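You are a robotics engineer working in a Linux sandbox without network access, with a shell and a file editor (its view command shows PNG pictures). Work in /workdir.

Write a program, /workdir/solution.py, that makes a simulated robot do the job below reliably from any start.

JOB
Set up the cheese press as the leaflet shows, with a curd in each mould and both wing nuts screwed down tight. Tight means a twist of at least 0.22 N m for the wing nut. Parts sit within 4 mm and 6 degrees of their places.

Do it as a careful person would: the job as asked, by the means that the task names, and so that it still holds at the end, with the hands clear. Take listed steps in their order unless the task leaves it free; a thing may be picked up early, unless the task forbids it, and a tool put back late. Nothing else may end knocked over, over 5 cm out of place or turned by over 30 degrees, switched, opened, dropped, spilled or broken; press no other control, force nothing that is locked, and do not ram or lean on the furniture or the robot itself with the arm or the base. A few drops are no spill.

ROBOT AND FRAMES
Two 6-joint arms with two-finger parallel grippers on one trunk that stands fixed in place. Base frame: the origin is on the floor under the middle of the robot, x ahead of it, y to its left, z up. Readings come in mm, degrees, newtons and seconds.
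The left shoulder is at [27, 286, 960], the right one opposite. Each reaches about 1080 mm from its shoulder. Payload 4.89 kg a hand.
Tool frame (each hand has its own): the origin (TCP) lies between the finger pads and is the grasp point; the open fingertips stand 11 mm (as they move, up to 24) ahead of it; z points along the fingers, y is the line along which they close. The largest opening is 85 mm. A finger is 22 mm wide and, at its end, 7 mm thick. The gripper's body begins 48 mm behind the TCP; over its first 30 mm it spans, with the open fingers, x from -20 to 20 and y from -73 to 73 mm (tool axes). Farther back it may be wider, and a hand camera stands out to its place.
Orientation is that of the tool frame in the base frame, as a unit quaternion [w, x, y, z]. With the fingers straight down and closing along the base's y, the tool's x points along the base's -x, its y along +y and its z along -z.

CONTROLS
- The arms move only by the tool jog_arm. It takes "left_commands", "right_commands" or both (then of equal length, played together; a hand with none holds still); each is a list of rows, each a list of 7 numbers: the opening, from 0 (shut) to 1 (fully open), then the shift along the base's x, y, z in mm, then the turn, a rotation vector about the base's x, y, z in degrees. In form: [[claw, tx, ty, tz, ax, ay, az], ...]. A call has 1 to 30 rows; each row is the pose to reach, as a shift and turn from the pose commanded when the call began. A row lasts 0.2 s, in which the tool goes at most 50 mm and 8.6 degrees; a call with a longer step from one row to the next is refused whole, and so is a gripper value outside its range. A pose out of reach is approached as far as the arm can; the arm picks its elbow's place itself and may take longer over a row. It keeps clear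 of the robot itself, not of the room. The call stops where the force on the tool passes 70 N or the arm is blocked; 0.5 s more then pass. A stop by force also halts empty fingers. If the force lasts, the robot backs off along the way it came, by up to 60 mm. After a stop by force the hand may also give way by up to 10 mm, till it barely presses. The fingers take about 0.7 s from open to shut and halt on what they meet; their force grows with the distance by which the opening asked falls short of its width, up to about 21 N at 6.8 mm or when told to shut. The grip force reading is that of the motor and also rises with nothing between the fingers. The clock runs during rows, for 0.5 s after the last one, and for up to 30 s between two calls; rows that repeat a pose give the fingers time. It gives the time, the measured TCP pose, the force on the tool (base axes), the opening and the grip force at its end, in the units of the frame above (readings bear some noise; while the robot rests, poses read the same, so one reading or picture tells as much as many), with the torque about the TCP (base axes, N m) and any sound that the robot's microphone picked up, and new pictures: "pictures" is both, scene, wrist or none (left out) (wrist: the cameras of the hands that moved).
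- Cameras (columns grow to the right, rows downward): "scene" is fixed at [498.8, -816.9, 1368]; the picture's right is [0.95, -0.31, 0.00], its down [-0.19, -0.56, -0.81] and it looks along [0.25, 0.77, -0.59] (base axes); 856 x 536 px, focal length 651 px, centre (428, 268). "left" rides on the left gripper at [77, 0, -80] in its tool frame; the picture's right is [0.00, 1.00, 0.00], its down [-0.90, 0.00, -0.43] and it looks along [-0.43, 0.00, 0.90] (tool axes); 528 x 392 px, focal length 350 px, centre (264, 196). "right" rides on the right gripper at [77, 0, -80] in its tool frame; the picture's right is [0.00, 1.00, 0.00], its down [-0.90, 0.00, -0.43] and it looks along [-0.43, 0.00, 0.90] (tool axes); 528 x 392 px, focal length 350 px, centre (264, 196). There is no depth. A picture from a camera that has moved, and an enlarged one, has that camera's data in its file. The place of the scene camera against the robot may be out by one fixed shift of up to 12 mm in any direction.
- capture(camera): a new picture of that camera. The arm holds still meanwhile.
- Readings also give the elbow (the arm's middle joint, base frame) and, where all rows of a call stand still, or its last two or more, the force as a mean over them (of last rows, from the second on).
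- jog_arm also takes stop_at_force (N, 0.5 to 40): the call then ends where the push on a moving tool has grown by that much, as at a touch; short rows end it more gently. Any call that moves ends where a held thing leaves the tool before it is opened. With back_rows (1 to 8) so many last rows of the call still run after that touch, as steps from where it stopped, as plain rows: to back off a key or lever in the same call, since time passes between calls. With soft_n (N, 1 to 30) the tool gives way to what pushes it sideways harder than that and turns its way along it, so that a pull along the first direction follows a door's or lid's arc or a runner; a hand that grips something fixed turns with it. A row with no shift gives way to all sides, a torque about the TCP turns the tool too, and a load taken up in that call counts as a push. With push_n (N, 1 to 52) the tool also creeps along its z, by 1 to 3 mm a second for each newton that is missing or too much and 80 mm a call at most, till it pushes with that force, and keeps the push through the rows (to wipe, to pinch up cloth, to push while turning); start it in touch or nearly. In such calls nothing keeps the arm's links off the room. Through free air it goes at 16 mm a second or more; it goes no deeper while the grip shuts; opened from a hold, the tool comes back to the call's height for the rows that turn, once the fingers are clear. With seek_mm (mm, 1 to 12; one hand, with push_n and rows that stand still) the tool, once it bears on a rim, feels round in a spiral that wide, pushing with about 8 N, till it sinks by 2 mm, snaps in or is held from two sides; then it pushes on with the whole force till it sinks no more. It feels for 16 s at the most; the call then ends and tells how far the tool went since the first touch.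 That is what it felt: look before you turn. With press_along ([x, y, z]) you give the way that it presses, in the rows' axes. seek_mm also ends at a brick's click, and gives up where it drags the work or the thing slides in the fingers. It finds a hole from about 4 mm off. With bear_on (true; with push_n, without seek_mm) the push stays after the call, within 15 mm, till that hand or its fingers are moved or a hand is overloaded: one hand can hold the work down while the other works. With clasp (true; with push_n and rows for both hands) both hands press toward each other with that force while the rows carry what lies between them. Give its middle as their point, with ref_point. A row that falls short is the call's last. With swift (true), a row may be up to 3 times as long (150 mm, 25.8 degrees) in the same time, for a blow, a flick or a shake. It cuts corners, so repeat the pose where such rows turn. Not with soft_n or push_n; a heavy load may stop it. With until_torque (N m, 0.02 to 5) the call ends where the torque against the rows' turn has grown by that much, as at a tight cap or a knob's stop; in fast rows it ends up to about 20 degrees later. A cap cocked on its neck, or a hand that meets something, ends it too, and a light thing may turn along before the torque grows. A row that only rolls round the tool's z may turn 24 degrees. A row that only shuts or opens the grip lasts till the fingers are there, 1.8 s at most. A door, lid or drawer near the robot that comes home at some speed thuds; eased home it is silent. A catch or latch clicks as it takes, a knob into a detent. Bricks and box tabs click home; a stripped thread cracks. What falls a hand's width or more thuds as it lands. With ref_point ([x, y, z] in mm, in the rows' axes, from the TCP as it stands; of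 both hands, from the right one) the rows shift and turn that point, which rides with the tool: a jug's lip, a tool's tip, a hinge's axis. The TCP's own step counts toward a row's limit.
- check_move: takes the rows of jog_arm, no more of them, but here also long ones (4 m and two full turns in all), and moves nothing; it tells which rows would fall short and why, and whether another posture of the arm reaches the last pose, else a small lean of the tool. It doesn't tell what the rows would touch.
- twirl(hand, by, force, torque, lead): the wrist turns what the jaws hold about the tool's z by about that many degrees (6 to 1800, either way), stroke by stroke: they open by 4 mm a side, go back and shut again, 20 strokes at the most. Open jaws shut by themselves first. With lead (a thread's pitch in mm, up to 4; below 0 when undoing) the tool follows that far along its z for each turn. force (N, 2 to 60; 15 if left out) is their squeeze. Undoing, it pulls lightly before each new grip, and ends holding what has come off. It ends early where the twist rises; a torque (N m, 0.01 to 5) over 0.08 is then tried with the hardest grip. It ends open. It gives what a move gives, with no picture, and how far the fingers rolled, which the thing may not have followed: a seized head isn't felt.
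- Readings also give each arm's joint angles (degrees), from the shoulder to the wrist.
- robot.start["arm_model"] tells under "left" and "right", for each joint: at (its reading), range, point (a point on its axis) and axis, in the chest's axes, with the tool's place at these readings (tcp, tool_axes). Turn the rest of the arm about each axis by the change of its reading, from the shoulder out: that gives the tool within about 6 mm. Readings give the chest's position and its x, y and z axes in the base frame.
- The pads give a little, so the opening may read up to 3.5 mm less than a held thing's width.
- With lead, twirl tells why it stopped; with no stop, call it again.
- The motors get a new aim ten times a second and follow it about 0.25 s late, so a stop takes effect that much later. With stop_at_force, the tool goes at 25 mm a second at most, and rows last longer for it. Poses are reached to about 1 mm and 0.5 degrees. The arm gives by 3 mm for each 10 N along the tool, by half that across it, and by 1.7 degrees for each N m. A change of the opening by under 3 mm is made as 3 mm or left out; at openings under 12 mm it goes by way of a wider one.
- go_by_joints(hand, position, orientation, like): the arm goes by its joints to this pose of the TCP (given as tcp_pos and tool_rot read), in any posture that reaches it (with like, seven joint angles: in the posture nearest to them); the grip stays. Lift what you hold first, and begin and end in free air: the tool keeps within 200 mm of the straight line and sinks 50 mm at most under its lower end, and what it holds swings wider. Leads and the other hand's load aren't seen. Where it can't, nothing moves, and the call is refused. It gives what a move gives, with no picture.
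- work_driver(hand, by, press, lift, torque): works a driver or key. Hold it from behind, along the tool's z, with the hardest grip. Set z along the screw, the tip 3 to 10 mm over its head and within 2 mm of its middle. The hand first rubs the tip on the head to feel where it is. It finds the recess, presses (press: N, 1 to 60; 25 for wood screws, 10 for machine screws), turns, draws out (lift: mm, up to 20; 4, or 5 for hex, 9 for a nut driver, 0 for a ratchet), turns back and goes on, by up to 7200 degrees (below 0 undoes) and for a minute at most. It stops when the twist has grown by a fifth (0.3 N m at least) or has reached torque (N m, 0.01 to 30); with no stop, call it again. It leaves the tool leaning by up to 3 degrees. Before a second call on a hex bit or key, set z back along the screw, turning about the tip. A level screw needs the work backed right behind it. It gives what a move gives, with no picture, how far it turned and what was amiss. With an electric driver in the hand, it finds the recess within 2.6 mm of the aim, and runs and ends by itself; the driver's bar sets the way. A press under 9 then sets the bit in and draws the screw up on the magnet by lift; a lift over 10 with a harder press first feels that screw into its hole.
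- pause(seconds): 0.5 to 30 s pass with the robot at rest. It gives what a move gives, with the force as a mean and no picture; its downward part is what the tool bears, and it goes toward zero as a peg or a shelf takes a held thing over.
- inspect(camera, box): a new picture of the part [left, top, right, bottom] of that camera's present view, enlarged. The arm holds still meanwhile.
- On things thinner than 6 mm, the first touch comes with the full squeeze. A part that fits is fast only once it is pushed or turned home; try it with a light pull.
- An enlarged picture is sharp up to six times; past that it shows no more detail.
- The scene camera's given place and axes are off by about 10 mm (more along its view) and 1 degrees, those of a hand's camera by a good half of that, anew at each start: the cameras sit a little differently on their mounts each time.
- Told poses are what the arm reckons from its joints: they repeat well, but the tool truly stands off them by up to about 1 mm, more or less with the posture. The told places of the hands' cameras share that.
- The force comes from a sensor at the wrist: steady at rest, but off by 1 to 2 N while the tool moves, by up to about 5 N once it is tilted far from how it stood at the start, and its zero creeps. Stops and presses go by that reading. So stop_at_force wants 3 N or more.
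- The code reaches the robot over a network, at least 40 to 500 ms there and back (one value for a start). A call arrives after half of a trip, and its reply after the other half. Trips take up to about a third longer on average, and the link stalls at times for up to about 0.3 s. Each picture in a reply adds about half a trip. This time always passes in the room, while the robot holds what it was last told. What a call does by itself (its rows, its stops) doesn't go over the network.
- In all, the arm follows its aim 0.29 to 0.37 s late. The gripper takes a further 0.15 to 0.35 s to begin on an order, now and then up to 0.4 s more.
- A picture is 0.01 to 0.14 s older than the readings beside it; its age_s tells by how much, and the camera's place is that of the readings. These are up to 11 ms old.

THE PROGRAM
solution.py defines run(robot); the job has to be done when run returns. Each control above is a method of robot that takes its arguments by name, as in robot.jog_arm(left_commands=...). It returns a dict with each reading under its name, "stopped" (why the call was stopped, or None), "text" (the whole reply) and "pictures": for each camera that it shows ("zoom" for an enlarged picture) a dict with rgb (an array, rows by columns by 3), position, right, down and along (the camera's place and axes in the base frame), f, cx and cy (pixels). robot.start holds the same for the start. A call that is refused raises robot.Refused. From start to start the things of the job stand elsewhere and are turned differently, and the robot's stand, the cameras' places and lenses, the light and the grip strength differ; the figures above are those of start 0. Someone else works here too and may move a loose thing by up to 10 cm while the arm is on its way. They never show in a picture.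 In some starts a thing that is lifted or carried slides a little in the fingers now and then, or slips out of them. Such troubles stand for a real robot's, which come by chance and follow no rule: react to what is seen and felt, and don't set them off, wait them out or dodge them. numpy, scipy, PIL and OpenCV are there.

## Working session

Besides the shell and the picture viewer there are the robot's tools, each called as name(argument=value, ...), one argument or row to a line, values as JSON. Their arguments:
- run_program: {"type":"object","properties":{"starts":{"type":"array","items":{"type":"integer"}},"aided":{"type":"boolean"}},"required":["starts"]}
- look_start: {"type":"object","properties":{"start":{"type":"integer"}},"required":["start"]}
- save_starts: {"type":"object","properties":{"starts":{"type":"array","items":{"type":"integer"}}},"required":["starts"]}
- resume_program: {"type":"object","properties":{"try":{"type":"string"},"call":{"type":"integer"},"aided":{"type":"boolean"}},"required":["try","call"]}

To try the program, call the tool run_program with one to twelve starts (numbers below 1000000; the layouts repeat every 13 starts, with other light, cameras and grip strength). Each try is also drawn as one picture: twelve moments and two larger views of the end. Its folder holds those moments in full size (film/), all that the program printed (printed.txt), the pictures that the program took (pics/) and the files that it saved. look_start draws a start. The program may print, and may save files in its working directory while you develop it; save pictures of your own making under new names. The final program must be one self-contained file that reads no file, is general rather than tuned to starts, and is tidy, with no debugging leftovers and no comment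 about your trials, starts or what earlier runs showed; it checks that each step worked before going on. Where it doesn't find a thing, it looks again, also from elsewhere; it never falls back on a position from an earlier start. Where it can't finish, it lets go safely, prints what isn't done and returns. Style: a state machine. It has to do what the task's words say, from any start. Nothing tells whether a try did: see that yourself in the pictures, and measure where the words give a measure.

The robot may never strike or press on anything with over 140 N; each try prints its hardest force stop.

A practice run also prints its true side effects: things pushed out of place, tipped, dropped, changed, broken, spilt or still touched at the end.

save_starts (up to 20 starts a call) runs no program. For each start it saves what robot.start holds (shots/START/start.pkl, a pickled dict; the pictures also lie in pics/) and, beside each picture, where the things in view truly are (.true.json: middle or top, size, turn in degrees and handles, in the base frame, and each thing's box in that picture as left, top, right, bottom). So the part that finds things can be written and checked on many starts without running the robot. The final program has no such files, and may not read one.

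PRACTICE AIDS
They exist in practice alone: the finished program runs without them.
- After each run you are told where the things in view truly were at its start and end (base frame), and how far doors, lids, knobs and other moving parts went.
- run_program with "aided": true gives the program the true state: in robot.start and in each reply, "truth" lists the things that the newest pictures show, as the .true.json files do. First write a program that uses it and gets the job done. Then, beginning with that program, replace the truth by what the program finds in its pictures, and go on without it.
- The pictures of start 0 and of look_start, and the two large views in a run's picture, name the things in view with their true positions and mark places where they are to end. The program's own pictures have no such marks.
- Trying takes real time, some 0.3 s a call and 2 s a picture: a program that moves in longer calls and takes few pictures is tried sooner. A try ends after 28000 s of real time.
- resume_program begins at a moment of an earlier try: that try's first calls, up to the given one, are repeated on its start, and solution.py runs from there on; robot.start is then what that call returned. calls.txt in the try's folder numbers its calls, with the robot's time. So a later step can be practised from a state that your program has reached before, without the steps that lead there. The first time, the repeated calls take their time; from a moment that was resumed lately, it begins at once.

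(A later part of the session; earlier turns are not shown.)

```bash
cd /workdir/dev; sed -n 381,720p h_job.py
```

```text
        """Puts a fallen nut on its foot. It creeps out of a grip at the very fingertips, so this is one move."""
        self.travel(self.arm, shifted(self.grasp.release, 1.0 * Z))
        self.let_go()
        return self.check_set_down

    def grip(self, grasp, tool):
        """Brings the fingers round the thing, feeling for the ground if need be, and shuts them. Returns success."""
        arm = grasp.arm
        if (arm.feel(tool, 5) or 0) > 2.5:
            return False
        if grasp.at_ground:
            advance = (pad_tip(grasp.width) - pad_tip(arm.width)) * -tool[2, 2]
            arm.feel(shifted(tool, -(advance + 4) * Z), 3, 12)
            tool = shifted(tool, np.clip(arm.tool[2, 3] + advance + 0.9 - tool[2, 3], -1.5, 1.5) * Z)
            arm.move(shifted(tool, -0.4 * Z), 2)
        if self.thing.kind is CURD:
            arm.grip_softly(grasp.width)
        else:
            arm.set_fingers(0)
        grasp.held = grasp.as_taken = shifted(grasp.held, (inverse(arm.tool) @ tool)[:3, 3] * (1, 0, 1))
        return -4.5 < arm.width - grasp.width < 3

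    def look_at_held(self, also=np.zeros((0, 3))):
        """Finds how the thing sits in the fingers; it may have slid or turned. Returns the picture."""
        grasp, kind = self.grasp, self.thing.kind
        if not grasp.holds:
            raise Trouble(f"the {kind.name} has left the fingers")
        self.thing.place = self.arm.tool @ grasp.held
        view = self.arm.zoom(np.vstack([apply(self.thing.place, kind.hull), also]), 15)
        if kind is BASE:
            best, slid = self.scene.refit(self.thing, [view], (6, 6, 2, 1, 1, 8), 30), True
        else:
            best, slid = fit_in_hand(kind, view, grasp.as_taken, grasp.width)
        if best.support < 0.35:
            raise Trouble(f"the {kind.name} doesn't show in the fingers")
        grasp.held, self.thing.place = inverse(view.tool) @ best.place, best.place
        if slid:
            grasp.as_taken = grasp.held
        return view

    def carry(self):
        """Sees how the thing is held, and takes it to its place if it can go there."""
        self.look_at_held()
        cost, tool = self.final_placing(self.grasp)
        if not np.isfinite(cost):
            return self.set_aside
        if self.thing.kind is BASE:
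            return self.set_down(tool)
        self.travel(self.arm, self.looking_pose(tool))
        return self.fit_in

    def set_aside(self):
        """Puts the thing on a free spot of the board, from where it can be taken in a better way, or else back."""
        user = self.nearest_arm([self.base] + self.loose(self.thing.kind))
        spots = self.spots([self.arm, user]) or self.spots([self.arm])
        cost, tool = best_setting_down(self.scene, self.grasp, self.thing, spots)
        if not np.isfinite(cost):
            cost, tool = best_placing(self.scene, self.grasp, self.thing, self.taken_from[None])
        if not np.isfinite(cost):
            raise Trouble(f"no place to put the {self.thing.kind.name}")
        return self.set_down(tool)

    def set_down(self, tool):
        """Takes the thing to where this tool pose puts it, and lowers it unless it has shifted on the way."""
        self.travel(self.arm, shifted(tool, 20 * Z))
        planned = apply(self.arm.tool @ self.grasp.held, self.thing.kind.hull)
        self.look_at_held()
        if np.abs(apply(self.thing.place, self.thing.kind.hull) - planned).max() > 12:
            return self.carry
        self.lower_and_let_go()
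        return self.check_set_down

    def lower_and_let_go(self):
        thing, arm = self.thing, self.arm
        gap = self.scene.gap(thing.kind, arm.tool @ self.grasp.held, leave_out=thing)[0]
        arm.feel(shifted(arm.tool, -(gap + 8) * Z), 6 if thing.kind is BASE else 3, 12)
        self.let_go()

    def let_go(self):
        self.thing.place = self.arm.tool @ self.grasp.held
        self.arm.set_fingers(self.grasp.opening)
        self.grasp = None
        self.arm.move(backed(self.arm.tool, BACK_OFF))

    def check_set_down(self):
        """Sees where the thing has come to stand."""
        thing = self.thing
        self.scene.let_settle(thing, 6 if thing.kind.bar else 12)
        views = [self.close_look(thing)]
        if thing.kind is BASE:
            views.append(self.close_look(thing, views))
        if not self.scene.measure(thing, views):
            return self.lose_track
        return self.review if self.mishaps else self.choose

    # -------------------------------------------------------------- states: fitting a part

    def over_seat(self, tool):
        """The tool pose raised until the camera sees the seat under the held part."""
        return shifted(tool, (self.rim(self.seat) + (26 if self.seat.on_post else 8) - (tool @ self.grasp.held)[2, 3]) * Z)

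    def looking_pose(self, tool):
        """The same, but beside the posts for a bar, which would hide them."""
        inward = tool[:3, 1] * np.sign(tool[:3, 1] @ (self.arm.kinematics.root - tool[:3, 3]))
        return shifted(self.over_seat(tool), 45 * self.seat.kind.bar * inward)

    def aim(self):
        """Measures the press, the held part and its seat. Returns the pose that the part is to get."""
        seat, arm, thing = self.seat, self.arm, self.thing
        thing.place = arm.tool @ self.grasp.held
        base = self.scene.refit(self.base, [arm.look()], (4, 4, 0.05, 0.02, 0.02, 2))
        if base.support > 0.5:
            self.move_press(base.place)
        goal, host = self.goal(seat)
        if seat.on_post:
            posts = [self.base.place @ pose(position=(x, 0, 0)) for x in ((seat.x,) if seat.x else (-POST_X, POST_X))]
            post = Thing(POST, min(posts, key=lambda place: apart(place, arm.tool @ MOUNT)))
            view = self.look_at_held(apply(post.place, POST.hull))
            found = fit(POST.shape, post.place, [view], (1, 1, 0.4, 0.02, 0.02, 0.02), CLOSE_REACHES, self.scene.solids([self.base]))
            seen = found.support > 0.5 and found.count > 15
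            goal = shifted(goal, (found.place[:3, 3] - post.place[:3, 3]) * (seen, seen, 0))
        else:
            view = self.look_at_held(apply(goal, MOULD.hull))
            seen = host and self.scene.measure(host, [view], (1.5, 1.5, 0.05, 0.02, 0.02, 1), 3)
            goal = self.goal(seat)[0]
        if not seen and base.support <= 0.5:
            raise Trouble("the press is not where it was")
        upright = turn(shortest_turn(thing.place[:3, 2], Z)) @ thing.place[:3, :3]
        if seat.kind.round or seat.kind is NUT:
            return pose(upright, goal[:3, 3])
        return max(goal @ seat.kind.spins, key=lambda place: place[:3, 0] @ upright[:, 0])

    def line_up(self):
        """Brings the part upright over its seat. Returns the tool pose that seats it."""
        seat, grasp, arm = self.seat, self.grasp, self.arm
        for _ in range(3):
            tool = self.aim() @ inverse(grasp.held)
            if arm.miss(self.looking_pose(tool)) < 7:
                break
            others = self.scene.obstacles([self.thing] + self.placed())
            if not np.isfinite(rate(arm, tool[None], [self.over_seat(tool)[None]], grasp.balls - (0, 0, 0, 3), others)[0]):
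                raise Trouble(f"the {seat.kind.name} can't go in as it is held")
            arm.move(self.looking_pose(tool), 5)
        if seat.kind.bar:
            arm.move(self.over_seat(tool), 10)
        return tool

    def fit_in(self):
        """Lowers the part until it rests in its seat, and lets go. A curd is let down the last stretch."""
        seat, grasp, arm = self.seat, self.grasp, self.arm
        for along, across in PECKS:
            tool = shifted(self.line_up(), along * unit(np.cross(arm.tool[:3, 1], Z)))
            if seat.kind.bar:
                tool = turned_about(tool, np.degrees(across / (2 * POST_X)) * Z, apply(tool, MOUNT[:3, 3]))
            else:
                tool = shifted(tool, across * tool[:3, 1])
            arm.move(shifted(tool, (seat.depth + 5) * Z), 6)
            if seat.kind is CURD:
                short = self.rim(seat) + 2.5 - apply(tool, grasp.balls[:, :3])[:, 2].min()
                left = arm.feel(shifted(tool, max(short, 0) * Z), 5) or 0
            else:
                left = (arm.feel(shifted(tool, -3 * Z), 5, 6) or 0) - 3
            if not grasp.holds or left < seat.free_fall:
                place = tool @ grasp.held
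                self.let_go()
                self.thing.place = place
                return self.check_fitted
            print(f"The {seat.kind.name} stuck {left:.1f} mm over its seat.")
            arm.move(self.over_seat(arm.tool), 6)
            arm.move(self.looking_pose(tool), 10)
        raise Trouble(f"the {seat.kind.name} does not go in")

    def check_fitted(self):
        """Looks whether the part sits where it belongs; if that is in doubt, also from two other sides."""
        thing, seat = self.thing, self.seat
        goal = self.goal(seat)[0]
        views = [self.arm.zoom(apply(thing.place, thing.kind.hull))]
        seen = self.scene.refit(thing, views, (2, 2, 0.7, 0.7, 0.7, 3), 3)
        astray = np.linalg.norm(seen.place[:3, 3] - goal[:3, 3]) > 3.5 or tilt(seen.place) > 3
        if astray or seen.support < 0.65 or thing.kind is PAN:
            views = [self.close_look(thing)]
            views.append(self.close_look(thing, views))
            seen = self.scene.refit(thing, views, (6, 6, 6, 8, 8, 8))
            if seen.score < LEAST_SCORE:
                return self.lose_track
            thing.place = seen.place
            askew = tilt(seen.place) > (2.5 if thing.kind is PAN else 6)
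            if askew or apart(seen.place, goal) > 4 or abs(seen.place[2, 3] - goal[2, 3]) > 3.5:
                print(f"The {thing.kind.name} does not sit right.")
                return self.choose
        upright = turn(shortest_turn(seen.place[:3, 2], Z)) @ seen.place[:3, :3]
        thing.place = pose(upright, np.r_[seen.place[:2, 3], goal[2, 3]])
        seat.thing, self.last_seen = thing, None
        return self.choose

    # -------------------------------------------------------------- states: the wing nuts

    def nut_seats(self):
        return [seat for seat in self.seats if seat.kind is NUT]

    def hold_base(self):
        """One hand presses the base onto the board, or it would turn with the nuts that the other hand screws down."""
        tops = np.array([seat.thing.middle + 30 * Z for seat in self.nut_seats()])
        self.worker = max(self.arms, key=lambda arm: arm.kinematics.spare(arm.facing(tops)).min())
        arm = self.arms[self.worker is self.arms[0]]
        tool = pressing_pose(self.scene, arm, room_for_turning(self.worker, tops))
        if tool is not None:
            self.travel(arm, backed(tool, BACK_OFF), 0)
            base = self.scene.refit(self.base, [arm.look()], (4, 4, 0.05, 0.02, 0.02, 2))
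            if base.support < 0.4 or apart(base.place, self.base.place) > 5:
                raise Trouble("the press is not where it was")
            arm.move(tool)
            if arm.feel(shifted(tool, -22 * Z), 4, 22) is None:
                raise Trouble("the fingers do not meet the base")
            self.holder = arm
            arm.press(np.array([arm.tool] * 8), HOLDING_FORCE, bear_on=True)
        return self.choose_nut

    def release_base(self):
        arm, self.holder = self.holder, None
        if arm:
            arm.move(shifted(backed(arm.tool, 20), 10 * Z), 6)

    def choose_nut(self):
        """Picks the higher of the nuts that are not tight; they go down in turns, so that the bars stay level."""
        slack = [seat for seat in self.nut_seats() if not seat.tight]
        if not slack or self.strokes > MOST_STROKES:
            return self.finish
        self.seat = max(slack, key=lambda seat: seat.thing.place[2, 3])
        self.thing = self.seat.thing
        return self.reach_nut

    def fork(self):
        """The tool pose, with the wrist wound back, in which the fingers stand beside the hub and behind the wings."""
        place = self.thing.place
        tools = hand_pose(apply(place, (0, 0, 5 + pad_tip(FORK_OPENING))), heading(place[:3, 0]) + np.array([-15, 165]))
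        rolls = self.worker.kinematics.solve(tools)[1]
        return tools[np.argmin(np.where(rolls > -MOST_ROLL, rolls, np.inf))]

    def look_at_nut(self, slack, spread):
        """Corrects the place of the nut on its post."""
        nut = self.thing
        if not self.scene.measure(nut, [self.worker.zoom(apply(nut.place, NUT.hull))], (*slack, 0.05, 0.05, 10), spread):
            raise Trouble("the wing nut is not where it was")

    def reach_nut(self):
        """Brings the open fingers down round the wings."""
        arm = self.worker
        self.travel(arm, shifted(self.fork(), 30 * Z), WING_OPENING)
        self.look_at_nut((1, 1, 0.5), 4)
        arm.move(shifted(self.fork(), 20 * Z))
        if (arm.feel(self.fork(), 5) or 0) > 2.5:
            raise Trouble("the fingers do not get round the wing nut")
        return self.turn_nut

    def turn_nut(self):
        """One stroke of up to half a turn: fast while the nut runs freely, slowly up to the full twist near the bar."""
        arm, seat, nut = self.worker, self.seat, self.thing
        other, = [other for other in self.nut_seats() if other is not seat]
        bar_top = self.base.place[2, 3] + BAR_TOP
        self.strokes += 1
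        seat.snug |= nut.place[2, 3] < bar_top + 0.8
        rate, twist = (4, TIGHT) if seat.snug else (15, SNUG)
        start = arm.wrist_roll()
        angle = min(180 + FORK_PLAY, MOST_ROLL - start, 30 * rate)
        arm.set_fingers(FORK_OPENING)
        resists = "torque" in (arm.roll(angle, rate, PITCH * angle / 360, until_torque=twist) or "")
        turned = max(arm.wrist_roll() - start - FORK_PLAY, 0)
        nut.place = flat_pose(*nut.place[:2, 3], nut.place[2, 3] - PITCH * turned / 360, heading(nut.place[:3, 0]) - turned)
        seat.tight, seat.snug = resists and seat.snug, resists or seat.snug
        other.tight &= turned < 20
        arm.set_fingers(WING_OPENING)
        ahead = nut.place[2, 3] < min(bar_top + 0.8, other.thing.place[2, 3] - 0.3) and not other.tight
        if seat.tight or ahead or self.strokes > MOST_STROKES:
            arm.move(shifted(arm.tool, 30 * Z))
            return self.choose_nut
        return self.wind_back

    def wind_back(self):
        """Turns the open hand back for the next stroke."""
        arm = self.worker
        arm.roll(arm.wrist_roll(self.fork()) - arm.wrist_roll(), 23)
        self.look_at_nut((0.2, 0.2, 0.15), 1)
        if arm.miss(self.fork()) > 2:
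            arm.move(self.fork())
        return self.turn_nut

    # -------------------------------------------------------------- states: mishaps and the end

    def recover(self):
        """Gets the hand free, puts down what it still holds, and has everything looked over."""
        arm = self.arm
        self.mishaps += 1
        self.release_base()
        if not self.scene or not self.scene.all(BASE):
            for arm in self.arms:
                arm.move(arm.home, 45)
            return self.survey
        if self.grasp and self.grasp.holds:
            if self.mishaps < 3:
                arm.move(shifted(arm.tool, 10 * Z), 5)
                return self.set_aside
            self.lower_and_let_go()
        elif self.grasp:
            self.let_go()
            if self.seat and apart(self.thing.place, self.goal(self.seat)[0]) < 25:
                self.thing.place = shifted(self.thing.place, self.goal(self.seat)[0][:3, 3] - self.thing.place[:3, 3])
                return self.check_fitted
        elif arm.tool[2, 3] < self.scene.table + 260:
            arm.set_fingers(max(arm.width, arm.asked, WING_OPENING * (self.strokes > 0)))
            arm.move(backed(arm.tool, BACK_OFF))
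        self.last_seen = self.thing
        return self.review

    def finish(self):
        """Leaves the hands empty and clear."""
        self.release_base()
        if self.grasp:
            self.lower_and_let_go()
        for arm in sorted(self.arms, key=lambda arm: arm is not self.arm) if self.scene else ():
            self.park(arm)
        return self.report

    def report(self):
        undone = [f"a {seat.kind.name} is not fitted" for seat in self.seats if not seat.thing]
        undone += ["a wing nut is not tight" for seat in self.seats if seat.kind is NUT and not seat.tight]
        print("Not done: " + "; ".join(undone) + "." if undone else "The press is set up and both wing nuts are tight.")


def run(robot):
    Job(robot).run()
```

```bash
cd /workdir/dev; cat x_dbg.py build.sh st.py pv.py ed.py pan0.py
```

```text
# ---- development only
import pickle, time, traceback, os
np.set_printoptions(precision=1, suppress=True, linewidth=200)
_log = open('log.txt', 'w'); _print = print; _S = dict(n=0, calls=0, t=0, truth=[], job=None)
def log(*a): _print('[%d %.0fs]' % (_S['calls'], _S['t']), *a, file=_log, flush=True)
def print(*a): log('**', *a)
def _draw(view, shape, place, tag, blockers=()):
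    im = view.rgb.copy()
    for u in view.outline(shape, place, blockers)[1]: cv2.circle(im, tuple(np.round(u * 16).astype(int)), 16, (255, 0, 255), -1, cv2.LINE_AA, 4)
    _S['n'] += 1; os.makedirs('ov', exist_ok=True); cv2.putText(im, '%d %s' % (_S['n'], tag), (4, 14), 0, .5, (0, 255, 0))
    cv2.imwrite('ov/%03d.jpg' % _S['n'], im[..., ::-1]); return _S['n']
_KN = {'base': 'press base', 'pan': 'pan', 'mould': 'mould', 'curd': 'curd', 'follower': 'follower', 'wooden bar': 'wooden', 'spring': 'spring', 'red bar': 'red', 'wing nut': 'nut', 'leaflet': 'leaflet'}
def _err(thing):
    T = [t for t in _S['truth'] if _KN.get(thing.kind.name, '?') in t['name']]
    if not T: return ''
    t = min(T, key=lambda t: np.linalg.norm(t['centre'] - thing.middle)); return 'ERR %s tilt %s' % (thing.middle - t['centre'], t['tilt'])
class _Robot:
    def __init__(s, r): s.r = r; s.start = r.start; s.Refused = r.Refused
    def __getattr__(s, k):
        def f(**kw):
            out = getattr(s.r, k)(**kw); _S['calls'] += 1; _S['t'] = out.get('t', _S['t'])
            if out.get('truth'): _S['truth'] = out['truth']
            _S['ff'] = {h: out.get(h + '_finger_force') for h in ('left', 'right')}
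            if _S['calls'] > OPT.get('stop', 1e9): raise KeyError('stop')
            if OPT.get('watch') and k == 'jog_arm':
                T = s.r.capture(camera='scene').get('truth', [])
                h = 'left' if 'left_commands' in kw else 'right'
                log('   watch', out[h + '_tcp_pos'], [(t['name'][-8:], np.array(t['centre']), t.get('turn')) for t in T if OPT['watch'] in t['name']])
                if OPT.get('rows'): log(np.array(kw[h + '_commands']))
            extra = [l[:160] for l in out['text'].split('\n') if ('sound' in l or 'heard' in l or 'microphone' in l)]
            if (out.get('stopped') and 'as much as was asked' not in out['stopped']) or extra:
                h = 'left' if 'left_commands' in kw else 'right'
                log('   stop:', str(out['stopped'])[:90], out.get(h + '_ft_force'), 'w', out.get(h + '_width'), extra or '')
            return out
        return f
_refit = Scene.refit
def refit(self, thing, views, slack=None, spread=12.0):
    out = _refit(self, thing, views, slack, spread); kind = thing.kind
    n = _draw(views[-1], kind.shape, out.place, '%s %.2f' % (kind.name, out.score), self.solids([thing]))
    log('   fit#%d' % n, kind.name, '%.2f/%.2f' % (out.score, out.support), 'moved', out.middle - thing.middle, '%.1f' % kind.turned(thing.place, out.place), 'tilt %.1f' % tilt(out.place), 'z %.1f' % (out.place[2, 3] - self.table - 12), _err(out))
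    return out
Scene.refit = refit
_fih = fit_in_hand
def fit_in_hand(kind, view, held, width):
    best, slid = _fih(kind, view, held, width); a = _S['fits'][-1]; b = max(_S['fits'][-6 if kind is PAN else -2:-1], key=lambda f: f.support)
    n = _draw(view, kind.shape, best.place, 'held %.2f' % best.support)
    d = lambda f: '%.2f %s %s' % (f.support, apply(inverse(view.tool) @ f.place, kind.middle) - apply(held, kind.middle), turn_vector((inverse(view.tool) @ f.place)[:3, :3] @ held[:3, :3].T))
    log('   held#%d' % n, kind.name, d(a), 'SLID' if best is b else '|', d(b), _err(Thing(kind, best.place)))
    return best, slid
_fit = fit
def fit(shape, guess, views, slack=FREE, reaches=(3.0, 2.0, 1.2, 0.8), blockers=(), axes=np.eye(3)):
    out = _fit(shape, guess, views, slack, reaches, blockers, axes); _S['fits'] = _S.get('fits', [])[-5:] + [out]
    if shape is POST.shape: log('   post#%d' % _draw(views[0], shape, out.place, 'post', blockers), '%.2f' % out.support, out.count, out.place[:3, 3] - guess[:3, 3], out.spread[:2])
    return out
_search = Scene.search
def search(self, kind, views, wanted, margin, thorough=False):
    t0 = time.process_time(); out = _search(self, kind, views, wanted, margin, thorough)
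    log('   search', kind.name, wanted, 'T' * thorough, '%.0fs' % (time.process_time() - t0), [('%.2f' % t.score, t.middle.round().tolist(), round(float(tilt(t.place)))) for t in out])
    return out
Scene.search = search
_roll = Arm.roll
def roll(self, angle, rate, sink=0.0, **o):
    b = self.tool; out = _roll(self, angle, rate, sink, **o)
    if self.asked < 30: log('   roll %.0f did %.1f' % (angle, wrap(heading(b[:3, 0]) - heading(self.tool[:3, 0]) - angle) + angle), 'z %.1f' % self.tool[2, 3], 'T %.2f %.2f %.2f' % tuple(self.torque), self.force, 'w', self.width)
    return out
Arm.roll = roll
_sf = Arm.set_fingers
def set_fingers(self, o):
    _sf(self, o)
    if not (_S['job'] and _S['job'].strokes): log('   fingers %.0f' % o, self.width, 'N', _S['ff'][self.side], 'Tz %.2f' % self.torque[2], self.force)
Arm.set_fingers = set_fingers
_feel = Arm.feel
def feel(self, goal, force, slow=5.0):
    out = _feel(self, goal, force, slow); log('   feel left', None if out is None else round(out, 1), self.force); return out
Arm.feel = feel
def _state(name):
    f = getattr(Job, name)
    def g(self, *a):
        if self.troubles + self.losses + self.reviews + self.drags > OPT.get('bad', 5) and name != 'finish': log('GIVE UP'); return self.finish
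        if name == 'hold_base' and OPT.get('noscrew'): return self.finish
        if name == 'choose':
            r, S = self.robot, [x.robot for x in self.arms]
            self.robot = None
            for x in self.arms: x.robot = None
            self.views = []
            class P(pickle.Pickler):
                def persistent_id(s, o):
                    if isinstance(o, Kind): return [k for k, v in globals().items() if v is o][0]
                def reducer_override(s, o):
                    if type(o).__name__ in ('Job', 'Arm', 'Scene', 'Thing', 'Seat', 'Camera', 'Kinematics', 'Grasp'): return (dict, ({'__cls': type(o).__name__},), None, None, iter(o.__dict__.items()))
                    return NotImplemented
            os.makedirs('st', exist_ok=True); P(open('st/%d.pkl' % (_S['calls']), 'wb')).dump(self)
            self.robot = r
            for x in self.arms: x.robot = r
        else: log(name.upper(), self.thing.kind.name if self.thing else '', self.thing.middle if self.thing else '')
        return f(self, *a)
    setattr(Job, name, g)
for _n in ('survey', 'review', 'look_nearby', 'drag', 'tip_over', 'choose', 'locate', 'take', 'carry', 'stand_up', 'set_aside', 'check_set_down', 'fit_in', 'check_fitted', 'hold_base', 'choose_nut', 'reach_nut', 'recover', 'finish'): _state(_n)
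_pp = pressing_pose
def pressing_pose(*a):
    t0 = time.time(); t = _pp(*a); log('   pressing', None if t is None else (t[:3, 3], t[:3, 2], t[:3, 0]), '%.1f s' % (time.time() - t0)); return t
_pg = Job.plan_grasp
def plan_grasp(self):
    g = _pg(self); g and log('   grasp', g.arm.side, 'lean %.0f cost %.1f' % (lean_of(g.tool), g.cost), g.tool[:3, 3], '%.1f %.1f' % (g.width, g.opening), g.family[0], 'release lean %.0f' % lean_of(g.release), g.release[:3, 3]); return g
Job.plan_grasp = plan_grasp
_carry = Job.carry
def carry(self):
    if OPT.get('hold'):
        for k in range(OPT['hold']):
            self.arm.note(self.robot.pause(seconds=10)); log('   hold', self.arm.width, _S['ff']); self.look_at_held()
    return _carry(self)
Job.carry = carry
def run(robot):
    t0 = time.time(); r = _Robot(robot)
    try:
        if RESUME:
            class U(pickle.Unpickler):
                def persistent_load(s, k): return globals()[k]
                def find_class(s, m, n): return (lambda *a: None) if n == 'getattr' else super().find_class(m, n)
            done = {}
            def back(o):
                if isinstance(o, (list, tuple)): return type(o)(back(x) for x in o)
                if isinstance(o, dict) and '__cls' in o:
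                    if id(o) not in done:
                        done[id(o)] = x = object.__new__(globals()[o['__cls']]); x.__dict__.update({k: back(v) for k, v in o.items() if k != '__cls'})
                    return done[id(o)]
                return o
            job = back(U(open('/workdir/runs/%s/st/%d.pkl' % RESUME, 'rb')).load()); job.robot = r; _S['calls'] = RESUME[1]
            for a in job.arms: a.robot = r
            job.survey = job.choose; job.scene.front = getattr(job.scene, 'front', -225)
            for a in job.arms: a.squeeze = 0
            job.failed = getattr(job, 'failed', []); job.steps = 0; job.losses = getattr(job, 'losses', 0); job.drags = getattr(job, 'drags', 0); job.strokes = getattr(job, 'strokes', 0); job.holder = None
            for st in job.seats: st.snug = getattr(st, 'snug', False)
            for new, old in zip(seats_in_order(), job.seats if len(job.seats) == 13 else []): old.most_lean, old.free_fall = new.most_lean, new.free_fall
            if len(job.seats) == 2:
                for old in job.seats: old.most_lean, old.free_fall = 22, 4
        else:
            job = Job(r)
            if OPT.get('only'): job.seats = job.seats[-2:]
        _S['job'] = job
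        job.run()
        _print('placed', sum(bool(s.thing) for s in job.seats), 'tight', sum(s.tight for s in job.seats), 'troubles', job.troubles, 'reviews', job.reviews, 'losses', job.losses, 'drags', job.drags, 'failed', len(job.failed), 'handlings', job.handlings, 'real %.0f' % (time.time() - t0))
    except Exception:
        log(traceback.format_exc()); _print(traceback.format_exc()[-300:])
#!/bin/bash
# build.sh [final | "opt dict" [run call]]
cd /workdir/dev
cat a_geom.py b_shape.py c_kind.py d_view.py e_scene.py f_plan.py g_arm.py h_job.py > ../solution.py
if [ "$1" != final ]; then cat x_dbg.py >> ../solution.py; echo "OPT=dict($1)" >> ../solution.py
 if [ -n "$2" ]; then echo "RESUME=('$2',$3)" >> ../solution.py; else echo "RESUME=None" >> ../solution.py; fi; fi
import sys,time,pickle
exec(''.join(open('/workdir/dev/'+f).read() for f in('a_geom.py','b_shape.py','c_kind.py','d_view.py','e_scene.py','f_plan.py','g_arm.py','h_job.py')))
np.set_printoptions(precision=1, suppress=True, linewidth=200)
def state(run,call):
    class U(pickle.Unpickler):
        def persistent_load(s, k): return globals()[k]
    done = {}
    def back(o):
        if isinstance(o, (list, tuple)): return type(o)(back(x) for x in o)
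        if isinstance(o, dict) and '__cls' in o:
            if id(o) not in done:
                done[id(o)] = x = object.__new__(globals()[o['__cls']]); x.__dict__.update({k: back(v) for k, v in o.items() if k != '__cls'})
            return done[id(o)]
        return o
    return back(U(open('/workdir/runs/%s/st/%d.pkl' % (run,call), 'rb')).load())
def show(j):
    b=j.scene.board.place; print('board',b[:3,3],heading(b[:3,0]))
    for t in j.scene.things: print('  %-11s'%t.kind.name,t.middle,'on board',apply(inverse(b),t.middle),'z axis',(100*t.place[:3,2]).round(),'x',(100*t.place[:3,0]).round(),'P' if t in j.placed() else '')
exec(open('/workdir/dev/st.py').read())
import json,glob,os
from PIL import Image
def views_of(run,j,a,b):
    out=[]
    for f in sorted(glob.glob('/workdir/runs/%s/pics/*.json'%run)):
        n,name=os.path.basename(f)[:-5].split('_')
        if not a<=int(n)<=b or name=='scene' or 'true' in f: continue
        d=json.load(open(f)); d['rgb']=np.array(Image.open(f[:-4]+'png').convert('RGB'))
        arm=j.arms[0] if name=='left' else j.arms[1] if name=='right' else None
        if arm is None: arm=j.arms[int(d['position'][1]<0)] if 'camera' not in d else j.arms[d['camera']=='right']
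        out.append(View(d,arm.camera,85))
    return out
def first_state(run): return state(run,min(int(f[:-4]) for f in os.listdir('/workdir/runs/%s/st'%run)))
def survey_views(run,j):
    out=[]
    for f in sorted(glob.glob('/workdir/runs/%s/pics/*.json'%run)):
        n,name=os.path.basename(f)[:-5].split('_')
        if int(n)==0 or name=='scene': continue
        if name=='zoom' or len(out)==16: break
        d=json.load(open(f)); d['rgb']=np.array(Image.open(f[:-4]+'png').convert('RGB'))
        out.append(View(d,j.arms[name=='right'].camera,85.3))
    return out
def pic(run,j,call,opening=85):
    calls=[int(l.split()[0]) for l in open('/workdir/runs/%s/calls.txt'%run) if l.split()[-1] in('capture','inspect')]
    files=[f for f in sorted(glob.glob('/workdir/runs/%s/pics/*.json'%run),key=lambda f:int(os.path.basename(f).split('_')[0])) if not os.path.basename(f).startswith('000') and 'true' not in f]
    f=files[calls.index(call)]; d=json.load(open(f)); d['rgb']=np.array(Image.open(f[:-4]+'png').convert('RGB'))
    return lambda arm: View(d,arm.camera,opening)
def draw(view,shape,place):
    im=view.rgb.copy()
    for u in view.outline(shape,place)[1]: cv2.circle(im,tuple(np.round(u*16).astype(int)),12,(255,0,255),-1,cv2.LINE_AA,4)
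    return im
def sub(f, old, new):
    s=open('/workdir/dev/'+f).read()
    assert s.count(old)==1,(f,s.count(old),old[:60])
    open('/workdir/dev/'+f,'w').write(s.replace(old,new))
exec(open('/workdir/dev/pv.py').read())
def mk(t):
    rgb,f,c,told,fix,gain=t; cam=Camera(); cam.fix,cam.gain=fix,gain
    return View(dict(rgb=rgb,f=f,cx=c[0]+.5,cy=c[1]+.5,right=told[:3,0],down=told[:3,1],along=told[:3,2],position=told[:3,3]),cam,85 if np.linalg.norm(told[2,3])>930 else 23.6)
D=[(run,p,[mk(t) for t in vs],l) for run,p,vs,l in pickle.load(open('/tmp/pan.pkl','rb'))]
rng=np.random.default_rng(0)
def best_of(shape,p,vs,n=30):
    b=fit(shape,p,vs,(6,6,4,8,8,8),CLOSE_REACHES)
    for k in range(n):
        g=nudge(b.place,rng.normal(size=6)*(2,2,2,4,4,1),apply(p,PAN.middle)); f=fit(shape,g,vs,(6,6,4,8,8,8),CLOSE_REACHES)
        if f.support>b.support: b=f
    return b
```

```bash
cd /workdir/runs/026_start26; grep -nE 'spring' log.txt | grep -vE 'search' | cut -c1-190 | head -90
```

```text
221:[287 633s] LOCATE spring [ 701.4 -287.2  756.7]
222:[289 636s]    fit#83 spring 0.76/0.76 moved [-0.1 -0.7  0. ] 0.0 tilt 0.0 z 0.7 ERR [-0.7  0.  -0.3] tilt 0
223:[289 636s] TAKE spring [ 701.3 -288.   756.7]
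225:[291 645s]    fit#84 spring 0.78/0.78 moved [ 0.3  0.4 -0.1] 0.0 tilt 0.0 z 0.6 ERR [-0.4  0.4 -0.3] tilt 0
226:[291 645s]    fit#85 spring 0.76/0.76 moved [ 0.2  0.3 -0.2] 0.0 tilt 0.0 z 0.5 ERR [-0.5  0.3 -0.4] tilt 0
229:[294 652s] CARRY spring [ 701.5 -287.7  756.6]
230:[295 652s]    held#86 spring 0.72 [-0.   0.1  0.1] [ 0.  -0.8  0. ] | 0.66 [-2.4  0.2  5.6] [-0.  -7.6  0. ] ERR [-0.5  0.5 -0.6] tilt 0
231:[297 664s] FIT_IN spring [ 701.5 -287.5  781.4]
233:[299 664s]    held#88 spring 0.78 [0.  0.2 0.4] [-0.1 -0.5 -0. ] | 0.74 [-0.9  0.3  8.5] [ -0.2 -19.3  -0. ] ERR [ 0.3 -0.2 -0.5] tilt 1
237:[303 674s] CHECK_FITTED spring [799.4 -30.1 888.2]
238:[304 674s]    fit#90 spring 0.80/0.80 moved [0.2 0.3 0.1] 0.0 tilt 0.0 z 132.3 ERR [-0.4  0.2 -0.7] tilt 0
239:[304 674s] LOCATE spring [ 948.5 -280.2  756.2]
240:[306 678s]    fit#91 spring 0.78/0.78 moved [ 1.1  0.5 -0. ] 0.0 tilt 0.0 z 0.2 ERR [-0.4  0.4 -0.8] tilt 0
241:[306 678s] TAKE spring [ 949.6 -279.6  756.2]
243:[308 683s]    fit#92 spring 0.74/0.74 moved [-0.5 -0.3  0.1] 0.0 tilt 0.0 z 0.2 ERR [-0.9  0.  -0.7] tilt 0
244:[308 683s]    fit#93 spring 0.74/0.74 moved [-0.  -0.3 -0.1] 0.0 tilt 0.0 z 0.0 ERR [-0.4  0.1 -0.9] tilt 0
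249:[311 690s] RECOVER spring [ 949.6 -279.9  756.1]
251:[313 694s] REVIEW spring [ 949.9 -279.8  781.3]
258:[345 747s] LOCATE spring [ 962.6 -202.   739.3]
259:[349 766s]    fit#96 spring 0.61/0.61 moved [ 1.1 -1.   0.6] 4.1 tilt 96.4 z -0.2 ERR [-0.2 -1.9 -0.1] tilt 90
260:[349 766s] TAKE spring [ 963.8 -202.9  739.9]
261:[349 766s] DRAG spring [ 963.8 -202.9  739.9]
263:[355 778s] LOOK_NEARBY spring [ 970.2 -178.8  739.9]
265:[362 792s] LOCATE spring [ 970.5 -180.5  738.3]
266:[366 799s]    fit#97 spring 0.66/0.66 moved [-1.   1.4  0.9] 2.0 tilt 89.2 z -2.7 ERR [-0.5  0.9 -0.9] tilt 90
267:[366 799s] TAKE spring [ 969.5 -179.1  739.1]
268:[366 799s] DRAG spring [ 969.5 -179.1  739.1]
270:[372 811s] LOOK_NEARBY spring [ 969.5 -154.1  739.1]
272:[379 825s] LOCATE spring [ 971.5 -170.6  737.7]
273:[383 833s]    fit#98 spring 0.64/0.64 moved [ 0.  -0.   0.4] 1.1 tilt 88.8 z -3.9 ERR [-0.5  0.3 -1.9] tilt 90
274:[383 833s] TAKE spring [ 971.5 -170.7  738.1]
275:[383 833s] DRAG spring [ 971.5 -170.7  738.1]
277:[389 844s] LOOK_NEARBY spring [ 971.5 -195.7  738.1]
279:[396 859s] LOCATE spring [ 978.8 -183.7  739. ]
280:[400 867s]    fit#99 spring 0.40/0.41 moved [-0.2 -0.1  0.3] 0.7 tilt 90.9 z -2.1 ERR [ 3.6 -3.7 -0.7] tilt 90
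281:[400 867s] ** The spring is not where it was.
282:[400 867s] LOOK_NEARBY spring [ 978.8 -183.7  739. ]
284:[406 876s] LOCATE spring [ 977.  -180.7  740.3]
285:[410 883s]    fit#100 spring 0.60/0.60 moved [-3.1  0.3 -0.1] 1.8 tilt 92.3 z -0.9 ERR [-1.1 -0.3  0.2] tilt 90
286:[410 883s] TAKE spring [ 973.9 -180.3  740.2]
287:[410 883s] DRAG spring [ 973.9 -180.3  740.2]
289:[416 897s] LOOK_NEARBY spring [ 973.9 -205.3  740.2]
291:[423 911s] LOCATE spring [ 977.4 -187.9  738.6]
292:[427 918s]    fit#101 spring 0.62/0.62 moved [-0.5  0.8  0.1] 1.5 tilt 92.7 z -2.3 ERR [-0.1 -0.1 -1.3] tilt 90
293:[427 918s] TAKE spring [ 976.9 -187.1  738.7]
294:[427 918s] DRAG spring [ 976.9 -187.1  738.7]
296:[432 929s] LOOK_NEARBY spring [ 970.5 -162.9  738.7]
298:[439 943s] LOCATE spring [ 975.8 -180.6  737.4]
299:[443 950s]    fit#102 spring 0.52/0.52 moved [-0.1 -0.   0.1] 0.7 tilt 89.6 z -4.2 ERR [-1.3  1.4 -2.4] tilt 90
300:[443 950s] TAKE spring [ 975.7 -180.6  737.6]
301:[443 950s] DRAG spring [ 975.7 -180.6  737.6]
303:[449 962s] LOOK_NEARBY spring [ 969.2 -156.5  737.6]
305:[456 976s] LOCATE spring [ 978.9 -177.2  738.4]
306:[460 984s]    fit#103 spring 0.66/0.66 moved [-3.5 -1.   1.2] 1.5 tilt 89.4 z -2.2 ERR [-0.6  0.9 -0.3] tilt 90
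307:[460 984s] TAKE spring [ 975.4 -178.1  739.7]
308:[460 984s] DRAG spring [ 975.4 -178.1  739.7]
310:[466 997s] LOOK_NEARBY spring [ 975.4 -203.1  739.7]
312:[473 1011s] LOCATE spring [ 980.8 -187.3  738.4]
313:[477 1019s]    fit#104 spring 0.65/0.65 moved [-0.2  0.5  0.6] 0.9 tilt 86.6 z -3.6 ERR [-0.4  0.2 -1.1] tilt 90
314:[477 1019s] TAKE spring [ 980.6 -186.8  738.9]
315:[477 1019s] DRAG spring [ 980.6 -186.8  738.9]
317:[483 1033s] LOOK_NEARBY spring [ 974.1 -211.   738.9]
319:[490 1047s] LOCATE spring [ 982.  -193.1  737.6]
320:[494 1055s]    fit#105 spring 0.51/0.51 moved [0.2 0.8 0.9] 1.9 tilt 90.5 z -3.1 ERR [ 2.2  0.8 -1.5] tilt 90
321:[494 1055s] TAKE spring [ 982.2 -192.2  738.5]
322:[494 1055s] DRAG spring [ 982.2 -192.2  738.5]
324:[499 1068s] LOOK_NEARBY spring [ 969.7 -170.6  738.5]
326:[506 1082s] LOCATE spring [ 978.2 -186.6  739.4]
327:[510 1088s]    fit#106 spring 0.63/0.63 moved [-0.3  0.1 -0.1] 1.0 tilt 90.4 z -2.2 ERR [-1.1  1.5 -0.7] tilt 90
328:[510 1088s] TAKE spring [ 977.9 -186.5  739.3]
329:[510 1088s] DRAG spring [ 977.9 -186.5  739.3]
332:[515 1100s] FINISH spring [ 971.4 -210.6  739.3]
333:[516 1104s] ** Not done: a spring is not fitted; a red bar is not fitted; a wing nut is not fitted; a wing nut is not fitted; a wing nut is not tight; a wing nut is not tight.
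```

```bash
cd /workdir/runs/026_start32; grep -nE 'nut' log.txt | cut -c1-170 | head -70
```

```text
8:[34 54s]    search wing nut 2  2s [('0.71', [791.0, -401.0, 752.0], 89), ('0.69', [994.0, -289.0, 751.0], 89)]
259:[289 608s] LOCATE wing nut [ 791.1 -400.7  751.7]
260:[293 616s]    fit#107 wing nut 0.80/0.83 moved [-3.7 -1.1 -0.7] 18.4 tilt 90.2 z 9.4 ERR [ 0.4 -0.8 -0.1] tilt 90
261:[293 616s] TAKE wing nut [ 787.4 -401.8  750.9]
264:[293 616s] TIP_OVER wing nut [ 787.4 -401.8  750.9]
265:[295 623s]    fit#108 wing nut 0.80/0.82 moved [-0.2  0.4  0.5] 0.6 tilt 90.2 z 10.0 ERR [ 0.2 -0.4  0.5] tilt 90
266:[295 623s]    fit#109 wing nut 0.80/0.82 moved [-0.   0.  -0.1] 0.3 tilt 90.2 z 9.3 ERR [ 0.4 -0.8 -0.1] tilt 90
270:[300 634s] LOOK_NEARBY wing nut [ 790.9 -405.3  749.4]
271:[306 644s]    search wing nut 1 T 2s [('0.77', [792.0, -404.0, 750.0], 120)]
272:[306 644s] LOCATE wing nut [ 994.5 -288.9  751.4]
273:[310 653s]    fit#110 wing nut 0.53/0.57 moved [ 8.6 -0.6 -1.6] 46.6 tilt 94.5 z 9.2 ERR [ 0.1 -2.5  1.8] tilt 104
274:[310 653s] TAKE wing nut [1003.1 -289.5  749.8]
276:[312 659s]    fit#111 wing nut 0.72/0.82 moved [-1.2 -0.4 -0.2] 3.0 tilt 96.4 z 9.4 ERR [-1.1 -2.9  1.6] tilt 104
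277:[312 659s]    fit#112 wing nut 0.56/0.61 moved [-0.3  0.1 -0.7] 3.2 tilt 96.3 z 8.8 ERR [-0.2 -2.4  1.1] tilt 104
280:[314 664s] ** The fingers did not get the wing nut.
282:[316 667s] LOCATE wing nut [1002.8 -289.4  749.1]
283:[320 673s]    fit#113 wing nut 0.18/0.29 moved [-0.2 -0.1 -1.3] 3.1 tilt 96.6 z 7.5 ERR [-4.5 -4.5  5.7] tilt 0
284:[320 673s] ** The wing nut is not where it was.
285:[320 673s] LOOK_NEARBY wing nut [1002.8 -289.4  749.1]
286:[326 683s]    search wing nut 1 T 4s [('0.59', [1007.0, -285.0, 742.0], 0)]
287:[326 683s] LOCATE wing nut [1007.4 -285.1  742.3]
288:[328 689s]    fit#114 wing nut 0.64/0.79 moved [ 0.2  0.  -0. ] 0.5 tilt 0.0 z -11.1 ERR [ 0.5 -0.1  0.3] tilt 0
289:[328 689s] TAKE wing nut [1007.5 -285.1  742.3]
290:[328 689s] DRAG wing nut [1007.5 -285.1  742.3]
292:[332 698s] LOOK_NEARBY wing nut [1007.5 -285.1  742.3]
293:[339 713s]    search wing nut 1 T 2s [('0.71', [1008.0, -285.0, 742.0], 0)]
294:[339 713s] LOCATE wing nut [1007.8 -285.2  741.6]
295:[341 718s]    fit#115 wing nut 0.71/0.80 moved [-0.2  0.1  0. ] 0.3 tilt 0.0 z -11.9 ERR [ 0.6 -0.1 -0.4] tilt 0
296:[341 718s] TAKE wing nut [1007.6 -285.1  741.6]
297:[341 718s] DRAG wing nut [1007.6 -285.1  741.6]
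299:[345 727s] LOOK_NEARBY wing nut [1007.6 -285.1  741.6]
300:[352 742s]    search wing nut 1 T 2s [('0.69', [1008.0, -285.0, 742.0], 0)]
301:[352 742s] LOCATE wing nut [1007.8 -285.2  741.8]
302:[354 747s]    fit#116 wing nut 0.73/0.80 moved [-0.4  0.2  0. ] 0.3 tilt 0.0 z -11.7 ERR [ 0.4 -0.  -0.2] tilt 0
303:[354 747s] TAKE wing nut [1007.4 -285.   741.8]
304:[354 747s] DRAG wing nut [1007.4 -285.   741.8]
306:[358 757s] LOOK_NEARBY wing nut [1007.4 -285.   741.8]
307:[365 772s]    search wing nut 1 T 3s [('0.70', [1008.0, -285.0, 742.0], 0)]
308:[365 772s] LOCATE wing nut [1007.8 -285.3  741.7]
309:[367 776s]    fit#117 wing nut 0.74/0.81 moved [-0.2  0.2  0. ] 0.6 tilt 0.0 z -11.7 ERR [ 0.6 -0.  -0.3] tilt 0
310:[367 776s] TAKE wing nut [1007.6 -285.   741.7]
311:[367 776s] DRAG wing nut [1007.6 -285.   741.7]
313:[371 786s] LOOK_NEARBY wing nut [1007.6 -285.   741.7]
314:[378 802s]    search wing nut 1 T 3s [('0.70', [1008.0, -285.0, 742.0], 0)]
315:[378 802s] LOCATE wing nut [1007.6 -285.2  742.1]
316:[380 806s]    fit#118 wing nut 0.73/0.80 moved [-0.3 -0.   0. ] 0.6 tilt 0.0 z -11.4 ERR [ 0.3 -0.2  0.1] tilt 0
317:[380 806s] TAKE wing nut [1007.3 -285.2  742.1]
318:[380 806s] DRAG wing nut [1007.3 -285.2  742.1]
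320:[384 816s] LOOK_NEARBY wing nut [1007.3 -285.2  742.1]
321:[391 831s]    search wing nut 1 T 3s [('0.69', [1008.0, -285.0, 742.0], 0)]
322:[391 831s] LOCATE wing nut [1007.8 -285.2  741.9]
323:[393 835s]    fit#119 wing nut 0.73/0.80 moved [-0.3  0.2  0. ] 0.2 tilt 0.0 z -11.6 ERR [ 0.4 -0.  -0.1] tilt 0
324:[393 835s] TAKE wing nut [1007.4 -285.   741.9]
325:[393 835s] DRAG wing nut [1007.4 -285.   741.9]
327:[397 845s] LOOK_NEARBY wing nut [1007.4 -285.   741.9]
328:[404 860s]    search wing nut 1 T 3s [('0.69', [1008.0, -285.0, 741.0], 0)]
329:[404 860s] LOCATE wing nut [1007.9 -285.2  741.3]
330:[406 864s]    fit#120 wing nut 0.72/0.80 moved [-0.1 -0.   0. ] 0.9 tilt 0.0 z -12.1 ERR [ 0.8 -0.2 -0.7] tilt 0
331:[406 864s] TAKE wing nut [1007.8 -285.2  741.3]
332:[406 864s] DRAG wing nut [1007.8 -285.2  741.3]
334:[410 874s] LOOK_NEARBY wing nut [1007.8 -285.2  741.3]
335:[417 890s]    search wing nut 1 T 2s [('0.69', [1008.0, -285.0, 742.0], 0)]
336:[417 890s] LOCATE wing nut [1007.8 -285.   741.8]
337:[419 894s]    fit#121 wing nut 0.71/0.78 moved [ 0.1  0.2 -0. ] 0.2 tilt 0.0 z -11.7 ERR [ 0.9  0.2 -0.2] tilt 0
338:[419 894s] TAKE wing nut [1007.9 -284.8  741.8]
339:[419 894s] DRAG wing nut [1007.9 -284.8  741.8]
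341:[423 903s] LOOK_NEARBY wing nut [1007.9 -284.8  741.8]
342:[430 919s]    search wing nut 1 T 3s [('0.69', [1008.0, -285.0, 742.0], 0)]
343:[430 919s] LOCATE wing nut [1007.8 -285.1  741.5]
344:[432 923s]    fit#122 wing nut 0.71/0.80 moved [-0.2 -0.   0. ] 0.1 tilt 0.0 z -11.9 ERR [ 0.6 -0.2 -0.4] tilt 0
```

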